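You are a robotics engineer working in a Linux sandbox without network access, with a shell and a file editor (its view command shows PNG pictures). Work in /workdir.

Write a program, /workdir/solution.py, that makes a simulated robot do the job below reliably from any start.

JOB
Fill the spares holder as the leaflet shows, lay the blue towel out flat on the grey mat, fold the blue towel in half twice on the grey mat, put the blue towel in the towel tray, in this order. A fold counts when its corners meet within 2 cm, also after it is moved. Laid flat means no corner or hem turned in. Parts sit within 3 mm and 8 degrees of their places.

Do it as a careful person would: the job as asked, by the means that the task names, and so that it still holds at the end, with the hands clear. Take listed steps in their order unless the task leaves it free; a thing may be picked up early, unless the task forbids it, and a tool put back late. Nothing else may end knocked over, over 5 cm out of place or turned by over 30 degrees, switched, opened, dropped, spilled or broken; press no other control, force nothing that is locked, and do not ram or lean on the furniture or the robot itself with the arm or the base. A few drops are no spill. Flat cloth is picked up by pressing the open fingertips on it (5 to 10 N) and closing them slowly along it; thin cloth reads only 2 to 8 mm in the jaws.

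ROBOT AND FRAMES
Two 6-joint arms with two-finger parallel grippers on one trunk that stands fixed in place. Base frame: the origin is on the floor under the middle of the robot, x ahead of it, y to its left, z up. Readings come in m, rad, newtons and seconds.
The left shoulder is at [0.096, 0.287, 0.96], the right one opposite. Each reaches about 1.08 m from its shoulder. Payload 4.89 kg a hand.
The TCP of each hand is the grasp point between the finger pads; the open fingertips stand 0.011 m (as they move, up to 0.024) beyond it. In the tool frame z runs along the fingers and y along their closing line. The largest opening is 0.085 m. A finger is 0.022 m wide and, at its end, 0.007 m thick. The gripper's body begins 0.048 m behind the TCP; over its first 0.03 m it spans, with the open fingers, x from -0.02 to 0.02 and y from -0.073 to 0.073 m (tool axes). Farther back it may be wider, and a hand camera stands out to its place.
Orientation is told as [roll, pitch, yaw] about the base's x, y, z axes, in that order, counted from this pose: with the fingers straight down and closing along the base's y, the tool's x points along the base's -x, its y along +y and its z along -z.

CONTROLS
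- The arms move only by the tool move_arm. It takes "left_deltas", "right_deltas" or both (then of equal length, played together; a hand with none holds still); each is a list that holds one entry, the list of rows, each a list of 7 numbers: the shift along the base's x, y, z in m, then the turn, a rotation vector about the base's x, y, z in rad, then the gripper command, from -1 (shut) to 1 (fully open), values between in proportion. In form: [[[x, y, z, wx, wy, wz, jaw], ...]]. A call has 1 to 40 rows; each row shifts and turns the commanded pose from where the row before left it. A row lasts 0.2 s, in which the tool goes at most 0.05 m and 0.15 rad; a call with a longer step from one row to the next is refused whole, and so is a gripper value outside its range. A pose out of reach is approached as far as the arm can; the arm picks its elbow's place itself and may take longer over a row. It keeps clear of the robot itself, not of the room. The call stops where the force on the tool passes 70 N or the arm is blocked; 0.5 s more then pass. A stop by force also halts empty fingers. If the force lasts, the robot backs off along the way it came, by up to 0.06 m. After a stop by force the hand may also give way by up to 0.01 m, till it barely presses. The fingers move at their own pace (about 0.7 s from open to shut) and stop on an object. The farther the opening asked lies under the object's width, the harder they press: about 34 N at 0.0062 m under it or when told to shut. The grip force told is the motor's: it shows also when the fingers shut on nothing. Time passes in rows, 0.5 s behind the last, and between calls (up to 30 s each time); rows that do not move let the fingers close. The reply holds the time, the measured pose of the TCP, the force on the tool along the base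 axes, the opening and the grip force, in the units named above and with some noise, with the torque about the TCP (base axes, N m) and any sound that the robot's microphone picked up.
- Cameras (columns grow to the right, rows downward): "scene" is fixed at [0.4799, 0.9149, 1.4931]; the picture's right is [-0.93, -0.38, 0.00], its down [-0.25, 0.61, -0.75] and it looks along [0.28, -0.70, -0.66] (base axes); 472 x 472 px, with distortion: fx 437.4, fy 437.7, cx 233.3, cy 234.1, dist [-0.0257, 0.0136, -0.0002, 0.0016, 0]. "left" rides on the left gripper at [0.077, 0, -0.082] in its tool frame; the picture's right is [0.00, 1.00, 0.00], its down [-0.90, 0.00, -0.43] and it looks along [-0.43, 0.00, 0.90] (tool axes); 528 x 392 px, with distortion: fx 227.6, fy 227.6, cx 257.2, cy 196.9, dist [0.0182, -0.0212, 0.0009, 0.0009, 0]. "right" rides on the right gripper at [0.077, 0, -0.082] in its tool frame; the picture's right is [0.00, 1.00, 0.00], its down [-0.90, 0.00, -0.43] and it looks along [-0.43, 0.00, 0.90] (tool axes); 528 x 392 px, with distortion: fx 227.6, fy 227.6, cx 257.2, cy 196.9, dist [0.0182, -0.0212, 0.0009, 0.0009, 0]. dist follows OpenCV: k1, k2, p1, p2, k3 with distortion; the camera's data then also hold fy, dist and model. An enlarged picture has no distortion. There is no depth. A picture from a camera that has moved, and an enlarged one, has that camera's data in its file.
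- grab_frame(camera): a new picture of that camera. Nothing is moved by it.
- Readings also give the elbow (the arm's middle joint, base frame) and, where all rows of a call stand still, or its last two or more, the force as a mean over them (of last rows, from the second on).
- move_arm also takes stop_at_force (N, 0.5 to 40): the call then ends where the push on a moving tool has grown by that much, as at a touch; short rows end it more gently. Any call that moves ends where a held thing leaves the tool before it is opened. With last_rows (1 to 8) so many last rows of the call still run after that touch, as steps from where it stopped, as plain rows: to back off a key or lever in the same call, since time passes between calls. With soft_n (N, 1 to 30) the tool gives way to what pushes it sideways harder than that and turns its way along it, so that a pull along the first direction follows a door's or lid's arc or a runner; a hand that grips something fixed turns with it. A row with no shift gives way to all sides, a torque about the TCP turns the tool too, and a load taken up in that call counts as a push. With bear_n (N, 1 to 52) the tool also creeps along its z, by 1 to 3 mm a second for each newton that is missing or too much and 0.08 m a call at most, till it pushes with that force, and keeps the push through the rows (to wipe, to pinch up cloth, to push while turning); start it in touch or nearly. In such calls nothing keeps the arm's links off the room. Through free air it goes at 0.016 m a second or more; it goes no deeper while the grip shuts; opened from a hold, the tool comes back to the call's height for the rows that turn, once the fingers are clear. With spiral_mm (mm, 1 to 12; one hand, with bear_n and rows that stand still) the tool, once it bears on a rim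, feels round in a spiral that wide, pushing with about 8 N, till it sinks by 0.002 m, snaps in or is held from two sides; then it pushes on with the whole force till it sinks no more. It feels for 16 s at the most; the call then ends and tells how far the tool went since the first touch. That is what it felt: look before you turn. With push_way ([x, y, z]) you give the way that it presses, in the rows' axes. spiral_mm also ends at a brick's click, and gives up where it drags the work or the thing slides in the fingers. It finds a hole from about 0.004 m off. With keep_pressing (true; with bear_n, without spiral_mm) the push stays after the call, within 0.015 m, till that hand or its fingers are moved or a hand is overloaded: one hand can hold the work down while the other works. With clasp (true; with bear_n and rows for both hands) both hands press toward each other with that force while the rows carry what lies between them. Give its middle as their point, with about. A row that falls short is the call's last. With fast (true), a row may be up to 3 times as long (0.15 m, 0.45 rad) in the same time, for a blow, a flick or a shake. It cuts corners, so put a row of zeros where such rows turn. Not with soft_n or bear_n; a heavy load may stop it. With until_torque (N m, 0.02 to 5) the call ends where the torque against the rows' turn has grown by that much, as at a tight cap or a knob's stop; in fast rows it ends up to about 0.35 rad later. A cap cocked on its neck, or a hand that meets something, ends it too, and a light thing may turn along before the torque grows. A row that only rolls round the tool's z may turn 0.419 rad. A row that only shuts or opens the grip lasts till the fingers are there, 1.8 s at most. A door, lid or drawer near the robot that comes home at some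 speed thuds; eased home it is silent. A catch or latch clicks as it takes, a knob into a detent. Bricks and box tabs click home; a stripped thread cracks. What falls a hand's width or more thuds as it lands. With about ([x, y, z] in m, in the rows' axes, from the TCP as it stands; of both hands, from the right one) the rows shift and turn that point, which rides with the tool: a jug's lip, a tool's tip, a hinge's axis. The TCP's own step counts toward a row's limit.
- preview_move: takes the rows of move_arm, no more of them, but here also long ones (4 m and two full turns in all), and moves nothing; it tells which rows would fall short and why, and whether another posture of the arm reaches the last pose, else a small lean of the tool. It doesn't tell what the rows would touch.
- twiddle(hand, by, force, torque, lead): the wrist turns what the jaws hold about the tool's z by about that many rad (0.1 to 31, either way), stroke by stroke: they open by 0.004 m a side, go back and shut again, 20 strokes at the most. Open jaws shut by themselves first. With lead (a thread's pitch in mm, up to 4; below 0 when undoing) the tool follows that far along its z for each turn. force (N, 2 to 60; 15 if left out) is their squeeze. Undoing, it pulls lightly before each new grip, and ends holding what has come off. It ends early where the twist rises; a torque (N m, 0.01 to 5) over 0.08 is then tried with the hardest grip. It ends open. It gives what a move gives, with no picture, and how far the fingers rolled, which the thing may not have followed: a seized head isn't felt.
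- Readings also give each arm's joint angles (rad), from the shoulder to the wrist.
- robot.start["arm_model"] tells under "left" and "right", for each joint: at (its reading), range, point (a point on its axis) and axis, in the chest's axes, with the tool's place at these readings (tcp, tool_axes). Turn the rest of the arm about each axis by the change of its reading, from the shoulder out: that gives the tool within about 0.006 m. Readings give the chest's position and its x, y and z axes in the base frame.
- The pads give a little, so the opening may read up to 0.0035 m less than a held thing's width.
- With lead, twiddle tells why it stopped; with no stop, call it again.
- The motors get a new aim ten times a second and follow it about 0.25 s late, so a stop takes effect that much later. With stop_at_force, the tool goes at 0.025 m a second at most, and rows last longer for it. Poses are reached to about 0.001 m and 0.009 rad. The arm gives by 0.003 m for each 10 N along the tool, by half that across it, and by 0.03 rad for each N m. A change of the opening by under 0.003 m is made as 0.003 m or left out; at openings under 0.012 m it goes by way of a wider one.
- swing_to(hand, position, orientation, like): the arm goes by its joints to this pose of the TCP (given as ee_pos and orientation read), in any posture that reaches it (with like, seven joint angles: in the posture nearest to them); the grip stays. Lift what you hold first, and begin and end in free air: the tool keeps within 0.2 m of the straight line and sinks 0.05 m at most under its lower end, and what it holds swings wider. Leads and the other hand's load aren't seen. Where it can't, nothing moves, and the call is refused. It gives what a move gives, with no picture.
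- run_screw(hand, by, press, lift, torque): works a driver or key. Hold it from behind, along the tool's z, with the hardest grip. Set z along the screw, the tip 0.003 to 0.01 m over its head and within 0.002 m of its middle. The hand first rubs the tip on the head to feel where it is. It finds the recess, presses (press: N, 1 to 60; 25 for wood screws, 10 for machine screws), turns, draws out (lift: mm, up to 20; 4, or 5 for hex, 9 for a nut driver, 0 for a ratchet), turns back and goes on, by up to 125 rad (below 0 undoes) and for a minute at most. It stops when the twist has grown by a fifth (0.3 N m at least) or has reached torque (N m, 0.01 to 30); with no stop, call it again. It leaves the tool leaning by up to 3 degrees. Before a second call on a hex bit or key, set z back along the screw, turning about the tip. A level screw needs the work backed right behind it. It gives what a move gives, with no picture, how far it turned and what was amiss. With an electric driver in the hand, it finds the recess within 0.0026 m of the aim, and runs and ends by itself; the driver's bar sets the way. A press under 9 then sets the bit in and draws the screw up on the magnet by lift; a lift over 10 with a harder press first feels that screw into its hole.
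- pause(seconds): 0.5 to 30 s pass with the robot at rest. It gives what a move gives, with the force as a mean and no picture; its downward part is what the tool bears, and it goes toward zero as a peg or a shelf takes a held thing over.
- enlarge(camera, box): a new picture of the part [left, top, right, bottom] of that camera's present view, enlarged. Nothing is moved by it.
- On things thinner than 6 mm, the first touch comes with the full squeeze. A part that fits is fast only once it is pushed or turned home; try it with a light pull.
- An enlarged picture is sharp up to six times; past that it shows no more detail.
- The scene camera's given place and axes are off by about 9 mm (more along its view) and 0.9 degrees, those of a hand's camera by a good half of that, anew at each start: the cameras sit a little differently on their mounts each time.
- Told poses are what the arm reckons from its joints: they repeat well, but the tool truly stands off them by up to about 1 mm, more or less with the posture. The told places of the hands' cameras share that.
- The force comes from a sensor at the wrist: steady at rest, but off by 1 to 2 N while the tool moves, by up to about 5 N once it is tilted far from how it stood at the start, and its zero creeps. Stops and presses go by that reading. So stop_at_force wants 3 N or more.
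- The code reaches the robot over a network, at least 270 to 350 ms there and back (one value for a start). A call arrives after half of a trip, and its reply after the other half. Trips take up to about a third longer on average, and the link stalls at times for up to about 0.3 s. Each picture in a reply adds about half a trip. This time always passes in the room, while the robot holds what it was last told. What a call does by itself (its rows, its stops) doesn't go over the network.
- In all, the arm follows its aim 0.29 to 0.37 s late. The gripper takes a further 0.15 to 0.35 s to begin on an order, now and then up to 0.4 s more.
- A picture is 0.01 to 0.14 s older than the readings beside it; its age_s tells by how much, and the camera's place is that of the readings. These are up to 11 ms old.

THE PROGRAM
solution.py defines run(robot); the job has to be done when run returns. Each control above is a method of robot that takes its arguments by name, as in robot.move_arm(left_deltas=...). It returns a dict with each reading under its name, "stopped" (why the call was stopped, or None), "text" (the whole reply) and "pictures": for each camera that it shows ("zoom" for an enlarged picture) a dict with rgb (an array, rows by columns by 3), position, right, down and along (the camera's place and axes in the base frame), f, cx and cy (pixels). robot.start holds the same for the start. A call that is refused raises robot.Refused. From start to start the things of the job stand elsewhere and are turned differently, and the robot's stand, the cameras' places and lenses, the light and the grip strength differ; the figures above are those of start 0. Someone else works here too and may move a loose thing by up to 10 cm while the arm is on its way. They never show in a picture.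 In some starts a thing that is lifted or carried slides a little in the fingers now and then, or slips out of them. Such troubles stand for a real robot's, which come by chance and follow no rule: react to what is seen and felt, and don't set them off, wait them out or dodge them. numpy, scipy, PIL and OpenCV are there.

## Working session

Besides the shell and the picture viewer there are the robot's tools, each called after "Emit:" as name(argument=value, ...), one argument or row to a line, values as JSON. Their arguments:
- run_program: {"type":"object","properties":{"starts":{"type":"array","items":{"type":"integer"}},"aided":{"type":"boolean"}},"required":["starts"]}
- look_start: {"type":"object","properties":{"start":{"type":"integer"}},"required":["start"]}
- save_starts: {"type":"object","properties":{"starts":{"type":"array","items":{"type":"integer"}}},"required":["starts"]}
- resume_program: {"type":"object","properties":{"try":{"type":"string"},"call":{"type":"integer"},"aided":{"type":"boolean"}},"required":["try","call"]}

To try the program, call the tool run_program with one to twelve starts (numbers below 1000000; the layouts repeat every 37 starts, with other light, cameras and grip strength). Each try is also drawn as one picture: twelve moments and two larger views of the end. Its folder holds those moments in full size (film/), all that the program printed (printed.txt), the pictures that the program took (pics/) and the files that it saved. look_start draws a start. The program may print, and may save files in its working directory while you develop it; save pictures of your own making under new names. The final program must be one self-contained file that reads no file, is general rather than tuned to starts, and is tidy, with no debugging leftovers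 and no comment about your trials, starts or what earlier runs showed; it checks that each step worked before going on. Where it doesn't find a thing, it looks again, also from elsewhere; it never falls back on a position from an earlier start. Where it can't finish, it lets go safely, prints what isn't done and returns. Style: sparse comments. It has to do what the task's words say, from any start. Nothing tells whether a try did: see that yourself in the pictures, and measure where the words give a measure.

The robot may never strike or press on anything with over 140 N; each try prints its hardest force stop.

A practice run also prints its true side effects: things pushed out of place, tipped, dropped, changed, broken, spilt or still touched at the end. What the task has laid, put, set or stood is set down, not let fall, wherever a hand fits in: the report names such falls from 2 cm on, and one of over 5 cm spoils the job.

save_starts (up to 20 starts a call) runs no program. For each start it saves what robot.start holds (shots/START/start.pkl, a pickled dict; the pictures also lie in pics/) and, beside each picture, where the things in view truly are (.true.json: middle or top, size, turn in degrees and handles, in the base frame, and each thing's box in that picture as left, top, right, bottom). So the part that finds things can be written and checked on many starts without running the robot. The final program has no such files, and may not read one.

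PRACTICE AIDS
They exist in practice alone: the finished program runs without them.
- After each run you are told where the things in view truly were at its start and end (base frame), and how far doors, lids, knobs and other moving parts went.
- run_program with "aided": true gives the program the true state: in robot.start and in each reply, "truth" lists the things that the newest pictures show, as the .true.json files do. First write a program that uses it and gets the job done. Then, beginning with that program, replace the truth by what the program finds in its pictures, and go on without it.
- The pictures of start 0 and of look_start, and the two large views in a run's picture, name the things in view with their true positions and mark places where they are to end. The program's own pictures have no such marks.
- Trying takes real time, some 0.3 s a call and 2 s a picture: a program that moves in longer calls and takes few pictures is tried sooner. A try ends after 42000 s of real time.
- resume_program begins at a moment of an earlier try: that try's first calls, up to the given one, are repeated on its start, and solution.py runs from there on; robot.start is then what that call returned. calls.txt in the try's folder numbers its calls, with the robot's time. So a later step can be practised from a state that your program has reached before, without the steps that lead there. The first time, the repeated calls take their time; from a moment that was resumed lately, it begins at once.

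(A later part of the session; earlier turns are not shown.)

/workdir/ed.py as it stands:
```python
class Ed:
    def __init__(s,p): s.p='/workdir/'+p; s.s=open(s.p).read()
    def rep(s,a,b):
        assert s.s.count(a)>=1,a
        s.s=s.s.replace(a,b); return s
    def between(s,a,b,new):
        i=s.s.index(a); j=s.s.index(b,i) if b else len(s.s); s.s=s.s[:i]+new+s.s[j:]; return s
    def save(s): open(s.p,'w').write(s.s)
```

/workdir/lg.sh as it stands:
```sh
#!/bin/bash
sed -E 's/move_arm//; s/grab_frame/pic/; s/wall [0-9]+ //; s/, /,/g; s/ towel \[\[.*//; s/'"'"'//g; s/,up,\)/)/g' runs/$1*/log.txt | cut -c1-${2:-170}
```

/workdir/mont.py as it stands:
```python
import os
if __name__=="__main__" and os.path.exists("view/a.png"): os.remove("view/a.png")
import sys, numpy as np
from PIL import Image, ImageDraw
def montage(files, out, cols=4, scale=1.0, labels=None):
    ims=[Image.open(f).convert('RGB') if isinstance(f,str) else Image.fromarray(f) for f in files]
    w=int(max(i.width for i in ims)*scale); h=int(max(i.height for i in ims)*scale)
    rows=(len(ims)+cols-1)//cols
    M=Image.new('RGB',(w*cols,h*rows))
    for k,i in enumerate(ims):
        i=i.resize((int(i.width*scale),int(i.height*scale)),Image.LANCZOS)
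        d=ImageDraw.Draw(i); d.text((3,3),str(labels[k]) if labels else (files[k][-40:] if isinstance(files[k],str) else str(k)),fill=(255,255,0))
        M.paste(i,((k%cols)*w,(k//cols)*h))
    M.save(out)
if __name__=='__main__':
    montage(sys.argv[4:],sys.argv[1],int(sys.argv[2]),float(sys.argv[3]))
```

```bash
cd /workdir
for s in 21 22 23 24 25 26; do echo "== $s"; ./lg.sh 022_start$s 220 | grep '^#' | grep -vE '^# (mounts|tip|length|span|tray)' | sed 's/^# //; s/share //; s/survey/S/; s/left/l/g; s/right/r/g' | awk '!/^S/ || $3!=p {print} /^S/{p=$3}'; done; for s in 1_ 20 23; do grep -B3 'passed its limit' runs/022_start${s%_}/log.txt | grep -v '^#' | cut -c1-330; done
```

```text
== 21
variant far
S 21 0.257 truth 0.24
grip 28 0.026 [(r,0.0019,0.0)]
S 32 0.382 truth 0.42
grip 38 0.026 [(l,0.0019,0.0)]
S 53 0.594 truth 0.6
grip 57 0.026 [(l,0.0011,0.06)]
grip 61 0.041 [(l,0.0023,0.0)]
S 76 0.966 truth 0.95 | 4/5 z2 | 5/5 z1 | -1/4 z1 | 24/32 z1 [312 260 313 272] skew -17 mid [ 8 11] 
grip 83 0.026 [(l,0.0023,0.32),(r,0.0015,0.26)]
S 94 0.910 truth 0.87 | 8/16 z2 | 4/2 z1 | -1/6 z1 | 13/42 z6 [320 262 313 234] skew 8 mid [  5 -15] 
grip 103 0.026 [(l,0.0015,0.28),(r,0.0019,0.16)]
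S 115 0.921 truth 0.89 | 1/23 z1 | 3/3 z1 | -1/4 z2 | 20/47 z16 [310 254 309 254] skew 5 mid [ 28 -19] 
grip 124 0.026 [(l,0.0023,0.34),(r,0.0019,0.38)]
S 135 0.922 truth 0.9 | 10/33 z1 | 3/3 z1 | -2/6 z2 | 18/41 z3 [309 257 305 252] skew 4 mid [ 36 -33] 
grip 145 0.047 [(l,0.0042,0.52),(r,0.0019,0.45)]
S 155 0.499 truth 0.5
result fold1 155 gaps [38,69,250,256,313,322] [[-28,9,24],[2,4,1],[1,-4,1],[-19,60,17]]
grip 164 0.047 [(l,0.0011,0.23)]
trouble end the towels corners would not be picked up
== 22
variant near
S 21 0.283 truth 0.26
grip 28 0.026 [(r,0.002,0.0)]
S 32 0.430 truth 0.43
grip 38 0.026 [(l,0.002,0.0)]
S 51 0.469 truth 0.48
grip 55 0.026 [(l,0.0004,0.0)]
grip 59 0.041 [(l,0.002,0.0)]
S 70 0.730 truth 0.73
grip 77 0.026 [(l,0.0024,0.0),(r,0.0,0.0)]
grip 83 0.036 [(r,0.0015,0.0)]
trouble 84 stopped in row 9 (r hand): the held thing l the tool; the commanded pose is now the measured one
S 90 0.313 truth 0.3
S 92 0.314 truth 0.3
grip 99 0.026 [(r,0.0029,0.0)]
S 103 0.418 truth 0.4
grip 114 0.026 [(r,0.0029,0.0)]
S 118 0.350 truth 0.41
grip 124 0.026 [(l,0.0029,0.0)]
S 138 0.471 truth 0.48
grip 142 0.026 [(l,0.0011,0.0)]
grip 146 0.041 [(l,0.002,0.0)]
S 159 0.804 truth 0.78 | 9/53 z13 | 10/21 z17 | 1/0 z1 | 2/18 z2 [282 229 275 267] skew 15 mid [18 23] 
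S 161 0.803 truth 0.78 | 8/53 z13 | 9/20 z17 | 1/1 z1 | 2/16 z2 [283 229 275 266] skew 14 mid [19 23] 
grip 168 0.026 [(l,0.004,0.0),(r,0.0,0.0)]
grip 174 0.036 [(r,0.0015,0.0)]
S 186 0.899 truth 0.89 | -3/12 z1 | 14/14 z8 | 10/38 z1 | -1/9 z12 [292 253 302 248] skew -9 mid [-19   1] 
grip 196 0.047 [(l,0.002,0.07),(r,0.0024,0.07)]
S 206 0.478 truth 0.47
result fold1 206 gaps [27,37,252,272,275,296] [[-7,-3,31],[-27,16,6],[4,37,2],[-4,12,8]]
grip 215 0.047 [(l,0.004,0.11)]
grip 222 0.043 [(r,0.0092,0.11)]
S 234 0.242 truth 0.25
result fold2 234 gaps [5,21,23,26,28,29] [[-20,22,22],[-28,17,3],[-3,7,10],[-24,21,25]]
grip 242 0.055 [(r,0.0035,0.11)]
result tray 247 gaps [5,18,23,24,24,38] [[-13,58,18],[-31,56,15],[3,40,15],[-8,60,18]]
== 23
variant far
S 21 0.245 truth 0.25
grip 28 0.026 [(r,0.002,0.0)]
S 32 0.461 truth 0.47
grip 38 0.026 [(l,0.002,0.0)]
S 52 0.499 truth 0.5
grip 56 0.026 [(l,0.0,0.0)]
grip 60 0.041 [(l,0.0016,0.0)]
S 73 0.879 truth 0.85 | 9/56 z1 | -1/3 z5 | 2/2 z1 | 15/10 z1 [312 232 293 266] skew -5 mid [12 31] 
grip 80 0.026 [(l,0.0008,0.0),(r,0.002,0.14)]
grip 86 0.036 [(l,0.002,0.0)]
S 97 0.815 truth 0.79 | -2/66 z1 | -1/5 z5 | 1/3 z2 | 18/58 z1 [319 191 307 237] skew -19 mid [31 -2] 
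grip 106 0.026 [(l,0.0016,0.1),(r,0.0032,0.0)]
S 116 0.697 truth 0.67
grip 125 0.026 [(l,0.002,0.12),(r,0.0024,0.1)]
S 137 0.658 truth 0.62
grip 147 0.047 [(l,0.0072,0.23),(r,0.0036,0.21)]
S 157 0.316 truth 0.32
result fold1 157 gaps [34,52,239,252,291,303] [[47,27,15],[18,17,1],[27,37,1],[24,89,4]]
grip 166 0.047 [(l,0.0032,0.11)]
grip 173 0.043 [(r,0.0032,0.11)]
trouble end stopped in row 9 (r hand): the force on the tool passed its limit at 87 N (the readings are from after the stop) (hand on the other arm); the commanded pose is now the measured one
== 24
variant near
S 21 0.263 truth 0.25
grip 28 0.026 [(r,0.0021,0.0)]
S 32 0.357 truth 0.36
grip 38 0.026 [(l,0.0016,0.0)]
S 51 0.491 truth 0.51
grip 55 0.026 [(l,0.0,0.0)]
grip 59 0.041 [(l,0.0021,0.0)]
S 72 0.874 truth 0.86 | -9/19 z6 | 8/10 z2 | -3/6 z1 | 8/7 z1 [294 257 286 264] skew -17 mid [15 11] 
grip 79 0.026 [(l,0.0016,0.0),(r,0.0,0.0)]
grip 85 0.036 [(r,0.0,0.0)]
grip 91 0.051 [(r,0.0023,0.0)]
S 101 0.813 truth 0.82 | -30/46 z3 | 7/62 z1 | 10/44 z6 | 6/4 z1 [253 192 301 235] skew -6 mid [-21 -11] 
S 103 0.814 truth 0.82 | -30/46 z3 | 7/62 z1 | 10/44 z6 | 6/5 z1 [253 192 301 234] skew -6 mid [-21 -11] 
grip 110 0.026 [(l,0.0021,0.0),(r,0.0007,0.0)]
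grip 116 0.036 [(r,0.0021,0.0)]
S 126 0.766 truth 0.75
grip 135 0.026 [(l,0.0021,0.0),(r,0.0016,0.0)]
S 146 0.739 truth 0.75
grip 156 0.047 [(l,0.0023,0.07),(r,0.0021,0.07)]
S 166 0.427 truth 0.42
result fold1 166 gaps [20,59,279,281,288,293] [[-4,-5,23],[50,-13,1],[10,2,6],[7,13,23]]
grip 175 0.047 [(l,0.0028,0.11)]
grip 182 0.043 [(r,0.0016,0.11)]
S 194 0.243 truth 0.25
result fold2 194 gaps [31,33,35,45,48,72] [[14,16,5],[50,-15,1],[7,-12,15],[-18,8,1]]
grip 202 0.055 [(r,0.0037,0.11)]
result tray 207 gaps [12,22,25,27,36,38] [[-22,84,6],[-59,79,1],[-27,63,7],[-48,76,5]]
== 25
variant far
S 21 0.279 truth 0.28
grip 28 0.026 [(r,0.002,0.0)]
S 32 0.498 truth 0.49
grip 38 0.026 [(l,0.002,0.0)]
S 52 0.595 truth 0.6
grip 56 0.026 [(l,0.0,0.0)]
grip 60 0.041 [(l,0.002,0.0)]
S 75 0.935 truth 0.92 | 2/39 z1 | 3/5 z1 | 1/3 z1 | 24/24 z1 [310 258 310 273] skew 0 mid [12 16] 
grip 82 0.026 [(l,0.002,0.06),(r,0.0016,0.08)]
S 93 0.878 truth 0.84 | 4/37 z12 | 6/2 z1 | 0/3 z1 | 21/21 z1 [312 228 309 268] skew -20 mid [30 -7] 
grip 102 0.026 [(l,0.002,0.1),(r,0.002,0.2)]
S 113 0.889 truth 0.86 | 13/60 z2 | 5/4 z1 | 0/3 z1 | 17/13 z1 [316 218 315 266] skew -33 mid [24 -2] 
grip 122 0.026 [(l,0.002,0.1),(r,0.0023,0.06)]
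S 134 0.848 truth 0.82 | 13/62 z3 | 5/4 z1 | 0/2 z1 | 5/10 z6 [319 216 306 257] skew -21 mid [28  4] 
grip 144 0.047 [(l,0.0031,0.21),(r,0.0023,0.17)]
S 154 0.406 truth 0.41
result fold1 154 gaps [15,49,295,295,307,309] [[35,-17,29],[1,6,2],[13,-2,1],[-1,2,4]]
grip 163 0.047 [(l,0.0023,0.11)]
grip 170 0.043 [(r,0.0016,0.11)]
S 182 0.263 truth 0.25
result fold2 182 gaps [28,28,44,158,173,178] [[26,3,13],[1,7,2],[85,-144,14],[-17,1,23]]
grip 190 0.055 [(r,0.0035,0.11)]
result tray 195 gaps [37,38,39,171,177,199] [[0,84,18],[-30,103,1],[40,-82,18],[-37,77,26]]
== 26
variant far
S 21 0.236 truth 0.26
grip 28 0.026 [(r,0.0021,0.0)]
S 32 0.338 truth 0.34
grip 43 0.026 [(r,0.0023,0.0)]
S 47 0.456 truth 0.45
grip 53 0.026 [(l,0.0023,0.4)]
S 66 0.498 truth 0.5
grip 70 0.026 [(l,0.0023,0.32)]
S 84 0.807 truth 0.8 | 16/11 z1 | 1/6 z1 | 9/10 z12 | 11/47 z3 [269 298 239 269] skew 11 mid [3 7] 
grip 91 0.026 [(l,0.0023,0.32),(r,0.0023,0.0)]
S 103 0.820 truth 0.8 | 21/16 z1 | 5/5 z1 | 10/9 z12 | 14/53 z10 [271 309 247 276] skew 3 mid [ 11 -10] 
grip 112 0.026 [(l,0.0021,0.36),(r,0.0029,0.0)]
S 123 0.752 truth 0.74
grip 132 0.026 [(l,0.0023,0.38),(r,0.0029,0.0)]
S 144 0.733 truth 0.71
grip 154 0.047 [(l,0.0021,0.43),(r,0.0039,0.11)]
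S 164 0.387 truth 0.38
result fold1 164 gaps [27,42,217,232,240,256] [[-11,2,1],[-5,-6,7],[12,-26,2],[21,-7,26]]
grip 173 0.047 [(l,0.0021,0.23)]
grip 180 0.043 [(r,0.0016,0.11)]
S 192 0.227 truth 0.24
result fold2 192 gaps [22,26,29,32,32,34] [[-12,1,1],[1,-24,20],[-11,-1,33],[9,0,25]]
grip 200 0.055 [(r,0.0039,0.11)]
result tray 205 gaps [28,34,36,36,42,43] [[-36,38,3],[-32,6,20],[-60,24,34],[-17,28,30]]
172 move_arm wall 1563 t 349.5 | r [0.8534, -0.0199, 0.77] F [-0.6, -4.6, 5.8] w 0.0056 {'bear_n': 6}
173 move_arm wall 1574 t 350.8 | r [0.853, -0.0186, 0.7833] F [1.3, -0.3, -5.6] w 0.0053 
174 move_arm wall 1609 t 354.7 | l [0.7534, 0.1839, 0.7834] F [-11.2, 7.7, -11.6] w 0.0025 | r [0.8438, 0.1742, 0.793] F [4.1, -5.9, 11.1] w 0.0053  STOP stopped in row 16 (right hand): the force on the tool passed its limit at 386 N (the readings are from after the stop) (hand on the other arm); the commanded pose is now the me
174 enlarge wall 1606 towel [[0.672, 0.154, 0.758], [0.715, 0.164, 0.745], [0.661, -0.065, 0.765], [0.631, 0.002, 0.753]] open 0.3 top 0.782
175 move_arm wall 1623 t 346.7 | l [0.6499, -0.0613, 0.7893] F [0.1, 0.5, -0.1] w 0.0016 
176 move_arm wall 1642 t 349.7 | r [0.6802, -0.1817, 0.8873] F [-1.7, -0.5, 1.5] w 0.0851 
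177 move_arm wall 1654 t 351.6 | r [0.6782, -0.0782, 0.8028] F [-1.7, -0.8, 5.5] w 0.0428  STOP stopped in row 4 (right hand): the force on the tool passed its limit at 83 N (the readings are from after the stop) (hand on the other arm); the commanded pose is now the measured one
172 move_arm wall 1750 t 345.3 | r [0.8603, -0.0818, 0.7798] F [5.3, -19.9, 5.2] w 0.0032 {'bear_n': 6}
173 move_arm wall 1762 t 346.6 | r [0.8605, -0.0815, 0.7911] F [9.6, -17.6, -5.7] w 0.0032 
174 move_arm wall 1783 t 349.1 | l [0.7764, 0.0206, 0.831] F [1.8, 0.4, -1.7] w 0.0028 | r [0.8586, 0.0112, 0.819] F [2.3, -0.7, -4.5] w 0.002  STOP stopped in row 9 (right hand): the force on the tool passed its limit at 87 N (the readings are from after the stop) (hand on the other arm); the commanded pose is now the measured 
```

```bash
cd /workdir && python3 - <<'EOF'
import glob
from mont import montage
fs=[]
for s,ns in ((1,(52,76,94,116)),(17,(50,68,95,115)),(18,(52,75,105,127)),(20,(50,75,105,126))):
    fs+=[f'runs/022_start{s}/d_{n:03d}.png' for n in ns]
montage(fs,'view/a.png',4,0.75,[f[14:] for f in fs])
EOF
```

```text
(no output)
```

View /workdir/view/a.png

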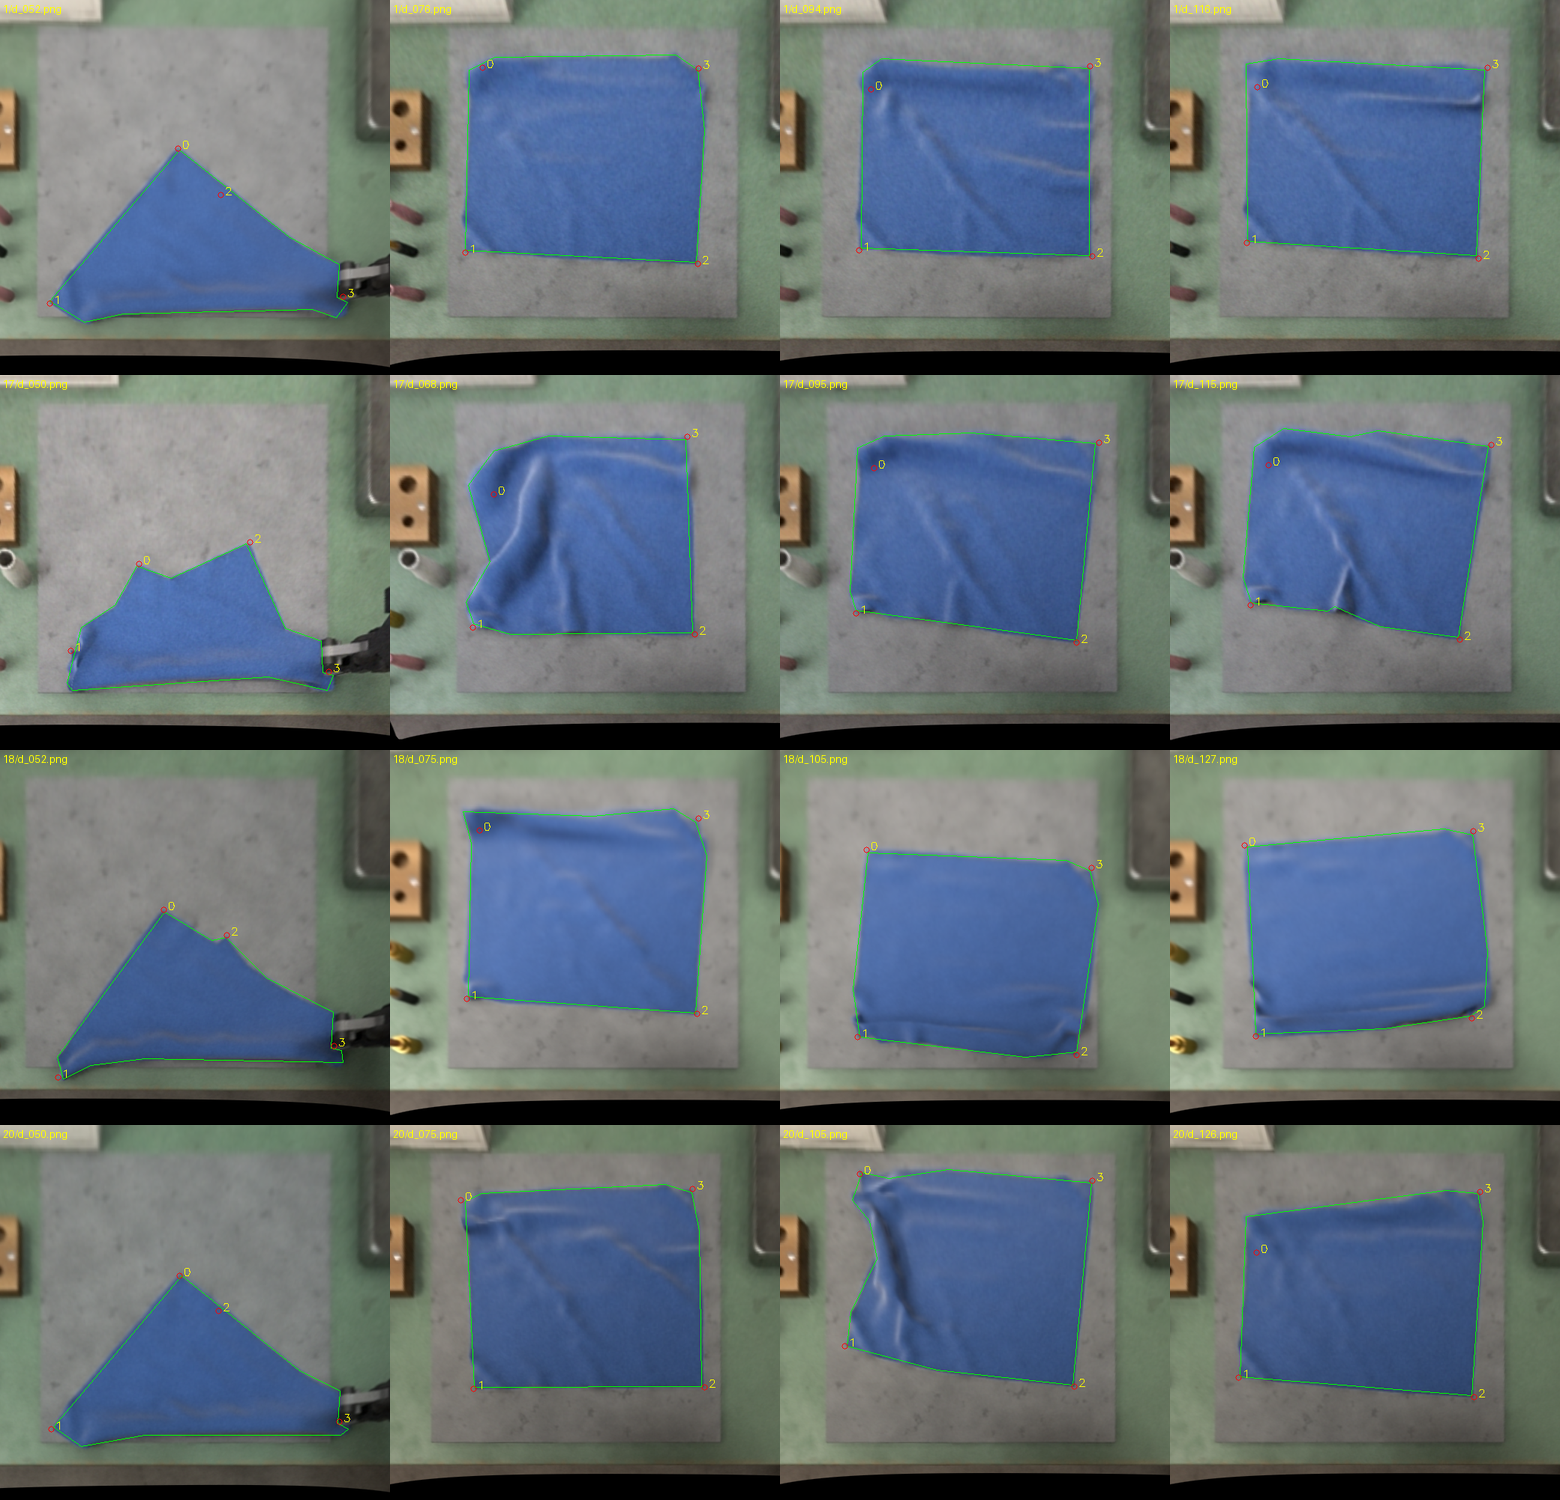

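```bash
cd /workdir && ls && wc -l src/* exp/*
```

```text
build.sh
ed.py
exp
lg.sh
mock.py
mont.py
off.py
pics
plans.py
runs
sheet.py
shots
show.sh
solution.py
src
start0
strip.py
t_cal.py
t_col.py
t_det.py
t_det2.py
t_dry.py
t_flat.py
t_hold.py
t_hold2.py
t_par.py
t_par2.py
t_par3.py
t_tray.py
view
   264 src/10_core.py
   162 src/20_sight.py
   440 src/30_parts.py
   424 src/40_cloth.py
    82 src/50_fold.py
    45 src/base0.py
    98 src/dev.py
    58 exp/common.py
    17 exp/e1.py
    12 exp/e10.py
    14 exp/e11.py
    16 exp/e12.py
    17 exp/e13.py
     4 exp/e14.py
    15 exp/e15.py
    19 exp/e16.py
    53 exp/e17.py
    23 exp/e18.py
    17 exp/e2.py
    63 exp/e3.py
    21 exp/e4.py
    26 exp/e5.py
    14 exp/e6.py
    22 exp/e7.py
     6 exp/e8.py
    60 exp/e9.py
    95 exp/lib2.py
  2087 total
```

```bash
cd /workdir && cat src/10_core.py src/20_sight.py
```

```text
import itertools
from collections import namedtuple

import cv2
import numpy as np
from scipy import ndimage
from scipy.optimize import least_squares
from scipy.spatial.transform import Rotation

HANDS = ("left", "right")
SIDE = {"left": 1.0, "right": -1.0}
OTHER = {"left": "right", "right": "left"}
TOOL_DOWN = np.diag([-1.0, 1.0, -1.0])
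FULL_OPEN = 0.085
CAMERA_PLACE = np.array([0.077, 0, -0.082])
CAMERA_AXES = np.array([[0, 1, 0], [-0.903, 0, -0.43], [-0.43, 0, 0.903]])


class Trouble(Exception):
    """A step did not work out."""


def unit(v):
    v = np.asarray(v, float)
    return v / max(np.linalg.norm(v), 1e-9)


def heading(angle):
    return np.array([np.cos(angle), np.sin(angle)])


def bearing(v):
    return float(np.arctan2(v[1], v[0]))


def across(v):
    return np.array([-v[1], v[0]])


def wrap(angle, period=2 * np.pi):
    return (angle + period / 2) % period - period / 2


def distance(a, b):
    return float(np.linalg.norm(np.subtract(a, b)))


def pose(xy, z, yaw=0.0, lean=(0.0, 0.0)):
    """x, y, z, yaw, and the horizontal way in which the fingers lean (rad)."""
    return np.array([xy[0], xy[1], z, yaw, lean[0], lean[1]], float)


def turn_of(p):
    return Rotation.from_rotvec([p[5], -p[4], 0]) * Rotation.from_rotvec([0, 0, p[3]])


def axes_of(p):
    return turn_of(p).as_matrix() @ TOOL_DOWN


def tip_length(width):
    """How far the fingertips stand beyond the TCP at this opening."""
    return float(np.interp(width, [0, 0.02, 0.043, 0.065, 0.085], [0.024, 0.0236, 0.0215, 0.0175, 0.011]))


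def raised(p, dz):
    return p + np.array([0, 0, dz, 0, 0, 0])


def shifted(p, xy, dz=0.0):
    return p + np.array([xy[0], xy[1], dz, 0, 0, 0])


def fingertips(p, width=0.0):
    return p[:3] + axes_of(p)[:, 2] * tip_length(width)


def tip_pose(xy, z, yaw, lean, width):
    """The pose with the fingertips at xy and their lowest edge at z."""
    p = pose(xy, z, yaw, lean)
    axes = axes_of(p)
    p[:3] -= axes[:, 2] * tip_length(width)
    p[2] += abs(axes[2, 0]) * 0.011 + abs(axes[2, 1]) * (width / 2 + 0.007)
    return p


class Arms:
    """Both arms: straight moves through poses, reach, and pictures."""

    def __init__(self, robot):
        self.robot = robot
        self.reading = robot.start
        self.aim = {h: np.zeros(6) for h in HANDS}
        self.opening = {h: min(robot.start[h + "_gripper_width"], FULL_OPEN) for h in HANDS}
        chest = np.array(robot.start["chest position"])
        self.root = {h: chest + robot.start["arm_model"][h]["point"][0] for h in HANDS}
        self.mount = {h: np.zeros(6) for h in HANDS}
        self.sync()

    def measured(self, hand):
        turn = Rotation.from_euler("xyz", self.reading[hand + "_orientation"])
        fingers = turn.apply([0, 0, -1])
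        lean = unit(fingers[:2]) * np.arccos(np.clip(-fingers[2], -1, 1))
        yaw = (Rotation.from_rotvec([lean[1], -lean[0], 0]).inv() * turn).as_rotvec()[2]
        yaw = self.aim[hand][3] + wrap(yaw - self.aim[hand][3])
        return np.array([*self.reading[hand + "_ee_pos"], yaw, *lean])

    def sync(self, hands=HANDS):
        for h in hands:
            self.aim[h] = self.measured(h)

    def width(self, hand):
        return self.reading[hand + "_gripper_width"]

    def force(self, hand):
        return np.array(self.reading[hand + "_ft_force"], float)

    def spare_reach(self, hand, p):
        """Metres by which the arm could still stretch in pose p."""
        fingers = axes_of(p)[:, 2]
        wrist = p[:3] - 0.242 * fingers - self.root[hand]
        offset = np.arcsin(min(1.0, 0.134 / np.hypot(*wrist[:2])))
        out = np.append(heading(bearing(wrist) + SIDE[hand] * offset), 0)
        normal = np.array([-out[1], out[0], 0])
        wrist = wrist - 0.1 * unit(np.cross(fingers, normal))
        return 0.817 - float(np.hypot(wrist @ out, wrist[2]))

    def outward(self, hand, xy):
        return unit(np.asarray(xy)[:2] - self.root[hand][:2])

    def tips(self, hand, xy, z, yaw=None, lean=(0.0, 0.0), width=0.0, way=None):
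        """The pose with the fingertips at xy and their lowest edge at z, leaning on as the reach needs."""
        yaw = self.aim[hand][3] if yaw is None else yaw
        way = self.outward(hand, xy) if way is None else way
        for extra in np.arange(0, 1.2, 0.02):
            p = tip_pose(xy, z, yaw, lean + way * extra, width)
            if self.spare_reach(hand, raised(p, 0.015)) > 0.016:
                return p
        raise Trouble(f"the {hand} hand can't reach {np.round(xy, 2)}")

    def above(self, hand, p, dz):
        tips = fingertips(p)
        return self.tips(hand, tips[:2], tips[2] + dz, p[3], p[4:])

    def rows(self, legs):
        rows = {h: [] for h in HANDS if any(h in leg or h + "_width" in leg for leg in legs)}
        for leg in legs:
            goal = {h: leg.get(h, self.aim[h]) for h in rows}
            count = leg.get("rows", 1)
            for h in rows:
                change = goal[h] - self.aim[h]
                turn = abs(change[3]) + np.hypot(*change[4:])
                count = max(count, np.linalg.norm(change[:3]) / leg.get("step", 0.048), turn / 0.145)
            count = int(np.ceil(count - 1e-6))
            for h in rows:
                poses = np.linspace(self.aim[h], goal[h], count + 1)
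                width = leg.get(h + "_width", self.opening[h])
                widths = np.linspace(self.opening[h] if leg.get("gently") else width, width, count + 1)
                for a, b, w in zip(poses, poses[1:], widths[1:]):
                    turn = (turn_of(b) * turn_of(a).inv()).as_rotvec()
                    jaw = np.clip(2 * w / FULL_OPEN - 1, -1, 1)
                    rows[h].append([float(v) for v in (*(b - a)[:3], *turn, jaw)])
                self.aim[h], self.opening[h] = np.array(goal[h], float), width
        return rows

    def move(self, *legs, **options):
        """Each leg is a dict of goal poses and widths. Returns why it stopped, or None."""
        rows = self.rows(legs)
        count = len(next(iter(rows.values())))
        for first in range(0, count, 40):
            deltas = {h + "_deltas": [r[first:first + 40]] for h, r in rows.items()}
            try:
                self.reading = self.robot.move_arm(**deltas, **options)
                stopped = self.reading["stopped"]
            except self.robot.Refused as refusal:
                stopped = f"refused: {refusal}"
            if not stopped and "approached as far as" in self.reading["text"]:
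                stopped = "out of reach"
            if stopped:
                self.sync(rows)
                return stopped
        for h in rows:
            free = np.linalg.norm(self.force(h)) < 3.5
            if "bear_n" in options or (free and distance(self.measured(h)[:3], self.aim[h][:3]) > 0.002):
                self.sync([h])
        return None

    def look_at(self, hand, point, half):
        """An enlarged picture that reaches half pixels to each side of the point."""
        p = self.measured(hand)
        local = CAMERA_AXES @ (axes_of(p).T @ (point - p[:3]) - CAMERA_PLACE)
        u, v = local[:2] / local[2] * 228 + [262, 196]
        left, top = np.clip(u - half, 0, 527 - 2 * half), np.clip(v - 0.75 * half, 0, 391 - 1.5 * half)
        return self.look(hand, [left, top, left + 2 * half, top + 1.5 * half])

    def look(self, camera, box=None):
        if box is None:
            picture = self.robot.grab_frame(camera=camera)["pictures"][camera]
        else:
            picture = self.robot.enlarge(camera=camera, box=[int(v) for v in box])["pictures"]["zoom"]
        return View(picture, self.mount.get(camera))


class View:
    """A picture with its camera; mount is the camera's error in its own axes (shift, turn)."""

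    def __init__(self, picture, mount=None):
        self.rgb = np.asarray(picture["rgb"], np.uint8)
        self.told_place = np.array(picture["position"], float)
        told = np.array([picture[k] for k in ("right", "down", "along")], float).T
        self.told_axes = Rotation.from_matrix(told).as_matrix()
        f = picture["f"]
        self.matrix = np.array([[f, 0, picture["cx"]], [0, picture.get("fy", f), picture["cy"]], [0, 0, 1]])
        self.dist = np.array(picture.get("dist", np.zeros(5)), float)
        self.set_mount(np.zeros(6) if mount is None else mount)

    def set_mount(self, mount):
        self.place = self.told_place + self.told_axes @ mount[:3]
        self.axes = self.told_axes @ Rotation.from_rotvec(mount[3:]).as_matrix()

    def project(self, points):
        local = (np.asarray(points, float) - self.place) @ self.axes
        depth = np.maximum(local[..., 2], 1e-3)
        x, y = local[..., 0] / depth, local[..., 1] / depth
        k1, k2, p1, p2, _ = self.dist
        r2 = np.minimum(x * x + y * y, 2.6)
        gain = 1 + k1 * r2 + k2 * r2 * r2
        u = x * gain + 2 * p1 * x * y + p2 * (r2 + 2 * x * x)
        v = y * gain + 2 * p2 * x * y + p1 * (r2 + 2 * y * y)
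        return np.stack([u, v], -1) * self.matrix[[0, 1], [0, 1]] + self.matrix[:2, 2]

    def rays(self, pixels):
        pixels = np.asarray(pixels, float)
        flat = cv2.undistortPoints(pixels.reshape(-1, 1, 2), self.matrix, self.dist).reshape(-1, 2)
        return (np.c_[flat, np.ones(len(flat))] @ self.axes.T).reshape(*pixels.shape[:-1], 3)

    def on_level(self, pixels, z):
        rays = self.rays(pixels)
        return (self.place + rays * ((z - self.place[2]) / rays[..., 2:]))[..., :2]

    def plan(self, grid, z, image=None):
        """The picture as seen from straight above at height z."""
        pixels = self.project(grid.points(z)).astype(np.float32)
        return cv2.remap(self.rgb if image is None else image, pixels, None, cv2.INTER_LINEAR)


class Grid:
    """A map of the table: rows run toward the robot, columns to its right."""

    def __init__(self, middle, half, cell):
        self.cell = cell
        self.origin = np.asarray(middle, float)[:2] + half
        self.shape = tuple(int(n) for n in np.round(2 * np.broadcast_to(half, 2) / cell) + 1)

    def points(self, z):
        rows, columns = np.indices(self.shape)
        xy = self.place(np.stack([columns, rows], -1))
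        return np.dstack([xy, np.full(self.shape, z)])

    def place(self, pixels):
        return self.origin - np.asarray(pixels, float)[..., ::-1] * self.cell

    def pixel(self, xy):
        return ((self.origin - np.asarray(xy, float)[..., :2]) / self.cell)[..., ::-1]


USUAL_TABLE_HEIGHT = 0.74
MAT = 0.39
MAT_THICKNESS = 0.004
TRAY = np.array([0.226, 0.236])
TRAY_RIM = 0.03


def shares(rgb, blur=0.7):
    """Red, green and blue relative to their mean, and that mean."""
    f = cv2.GaussianBlur(rgb.astype(np.float32), (0, 0), blur)
    mean = f.mean(-1)
    return (f + 4) / (mean[..., None] + 4), mean


def greenness(rgb):
    share, _ = shares(rgb, 1.0)
    return share[..., 1] - np.maximum(share[..., 0], share[..., 2])


def clear_of_fingers(view, points):
    """Which points lie in the picture and aren't hidden by the open gripper."""
    local = (points - view.place) @ view.axes
    u, v = np.moveaxis(local[..., :2] / np.maximum(local[..., 2:], 1e-3), -1, 0)
    pixels = view.project(points)
    inside = np.all((pixels > 1) & (pixels < np.array(view.rgb.shape[1::-1]) - 2), -1)
    return inside & (local[..., 2] > 0.02) & ((v < 0.13) | (abs(u) < 0.24) & (v < 0.55))


def find_rectangle(views, grid, z, size, near=None):
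    """Middle of the grey rectangle of this size that has the green table round it, and how well it fits."""
    total, seen = np.zeros(grid.shape), np.zeros(grid.shape)
    for view in views:
        clear = clear_of_fingers(view, grid.points(z))
        total += clear * np.clip((greenness(view.plan(grid, z)) - 0.07) / 0.04, -1, 1)
        seen += clear
    green = total / np.maximum(seen, 1)

    def summed(margin):
        cells = np.round((size + 2 * margin) / grid.cell).astype(int) | 1
        return ndimage.uniform_filter(green, cells, mode="constant") * cells.prod(), cells.prod()

    (outer, n_outer), (edge, n_edge), (inner, n_inner) = summed(0.014), summed(0), summed(-0.014)
    score = ((outer - edge) / (n_outer - n_edge) - (edge - inner) / (n_edge - n_inner) - inner / n_inner) / 3
    best = np.unravel_index(np.argmax(score), score.shape)
    return grid.place(best[::-1]), score[best]


def speckle_matches(views, grid, z, search):
    """Pixels at which two views show the same patch of the mat."""
    half, plans = 24, []
    for view in views:
        grey = view.plan(grid, z).astype(np.float32).mean(-1)
        points = grid.points(z)
        clear = clear_of_fingers(view, points) & (np.linalg.norm(points - view.place, axis=-1) < 0.5)
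        band = cv2.GaussianBlur(grey, (0, 0), 1.2) - cv2.GaussianBlur(grey, (0, 0), 5)
        plans.append((np.clip(band, -8, 8), ndimage.minimum_filter(clear, 2 * half + 9)))
    matches, reach = [], half + search
    for row in range(reach, grid.shape[0] - reach, 36):
        for column in range(reach, grid.shape[1] - reach, 36):
            for i, j in itertools.combinations([k for k, plan in enumerate(plans) if plan[1][row, column]], 2):
                patch = plans[i][0][row - half:row + half + 1, column - half:column + half + 1]
                area = plans[j][0][row - reach:row + reach + 1, column - reach:column + reach + 1]
                score = cv2.matchTemplate(area, patch, cv2.TM_CCOEFF_NORMED)
                r, c = np.unravel_index(np.argmax(score), score.shape)
                if score[r, c] > 0.55 and 0 < min(r, c) and max(r, c) < 2 * search:
                    shift = np.array([c + peak_offset(score[r, c - 1:c + 2]), r + peak_offset(score[r - 1:r + 2, c])]) - search
                    ends = grid.place([(column, row), (column, row) + shift])
                    matches.append((i, j, *(views[k].project([*xy, z]) for k, xy in zip((i, j), ends))))
    return matches


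def peak_offset(three):
    a, b, c = three
    return 0.5 * (a - c) / min(a - 2 * b + c, -1e-9)


def fit_mounts(shots, mat, z):
    """How each hand camera sits on its mount, from views of the mat's speckles at height z."""
    views = [view for _, view in shots]
    grid = Grid(mat, MAT / 2 - 0.006, 0.001)
    spread = np.tile([0.005] * 3 + [0.01] * 3, 2)
    mounts = np.zeros(12)

    def mount(values):
        for hand, view in shots:
            view.set_mount(values[:6] if hand == "left" else values[6:])

    for search in (22, 4):
        matches = speckle_matches(views, grid, z, search)
        if len(matches) < 40:
            raise Trouble("too little of the mat was seen to set up the cameras")
        owners = np.array([m[:2] for m in matches])
        pixels = np.array([m[2:] for m in matches])

        def misfit(values):
            mount(values)
            places = np.zeros(pixels.shape)
            for k in np.unique(owners):
                places[owners == k] = views[k].on_level(pixels[owners == k], z)
            return np.r_[(places[:, 0] - places[:, 1]).ravel() / 0.0005, values / spread]

        fit = least_squares(misfit, mounts, x_scale=spread, loss="soft_l1" if search > 4 else "cauchy")
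        mounts = fit.x
        mount(mounts)
    return {"left": mounts[:6], "right": mounts[6:]}, 0.0005 * np.median(abs(fit.fun)), len(matches)


class Bench:
    """The table and the mat; finding them also sets up the hand cameras."""

    def __init__(self, arms):
        self.arms = arms
        self.set_height(USUAL_TABLE_HEIGHT)
        self.find_mat()
        self.feel_height()
        self.set_up_cameras()

    def set_height(self, table_z):
        self.table_z, self.mat_z = table_z, table_z + MAT_THICKNESS

    def floor(self, xy):
        return np.where(np.abs(xy[..., :2] - self.mat).max(-1) < MAT / 2, self.mat_z, self.table_z)

    def aside(self, hand):
        return pose([0.58, self.mat[1] + SIDE[hand] * 0.36], self.table_z + 0.3)

    def find_mat(self):
        arms = self.arms
        for x, y, lean in ((0.66, 0.2, 0.15), (0.6, 0.3, 0.25), (0.74, 0.15, 0.1)):
            arms.move({**{h: pose((x, SIDE[h] * y), self.table_z + 0.34, 0, (lean, 0)) for h in HANDS}, **{h + "_width": FULL_OPEN for h in HANDS}})
            self.first_shots = [(h, arms.look(h)) for h in HANDS]
            self.mat, score = self.mat_in(self.first_shots)
            if score > 0.45:
                return
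        raise Trouble("the grey mat was not found")

    def mat_in(self, shots):
        return find_rectangle([view for _, view in shots], Grid((0.85, 0), np.array([0.45, 0.55]), 0.002), self.mat_z, np.array([MAT, MAT]))

    def feel_height(self):
        arms = self.arms
        spots = {h: arms.tips(h, self.mat + [-0.1, SIDE[h] * 0.11], self.mat_z + 0.012, 0) for h in HANDS}
        arms.move({**{h: raised(p, 0.1) for h, p in spots.items()}, **{h + "_width": 0.0 for h in HANDS}}, {**spots, "step": 0.03})
        arms.move({**spots, "rows": 14}, bear_n=5)
        heights = [fingertips(arms.measured(h))[2] for h in HANDS if arms.force(h)[2] > 3]
        if heights:
            self.set_height(np.mean(heights) + 0.0002 - MAT_THICKNESS)
        arms.move({h: raised(p, 0.1) for h, p in spots.items()})

    def set_up_cameras(self):
        arms, shots = self.arms, list(self.first_shots)
        for yaw, height, lean, x in ((1.4, 0.21, 0.0, -0.08), (0.0, 0.14, 0.4, -0.02), (-1.4, 0.21, 0.0, -0.08), (-2.8, 0.16, 0.0, -0.04)):
            leg = {h: pose(self.mat + [x, SIDE[h] * 0.19], self.table_z + height, SIDE[h] * yaw, (lean, 0)) for h in HANDS}
            arms.move({**leg, **{h + "_width": FULL_OPEN for h in HANDS}})
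            shots += [(h, arms.look(h)) for h in HANDS]
        arms.mount = fit_mounts(shots, self.mat, self.mat_z)[0]
        self.mat = self.mat_in(self.first_shots)[0]
        grid = Grid(self.mat, MAT / 2 - 0.02, 0.004)
        self.grey = {h: np.median(view.plan(grid, self.mat_z)[clear_of_fingers(view, grid.points(self.mat_z))], 0) for h, view in self.first_shots}
        arms.move({h: self.aside(h) for h in HANDS})
```

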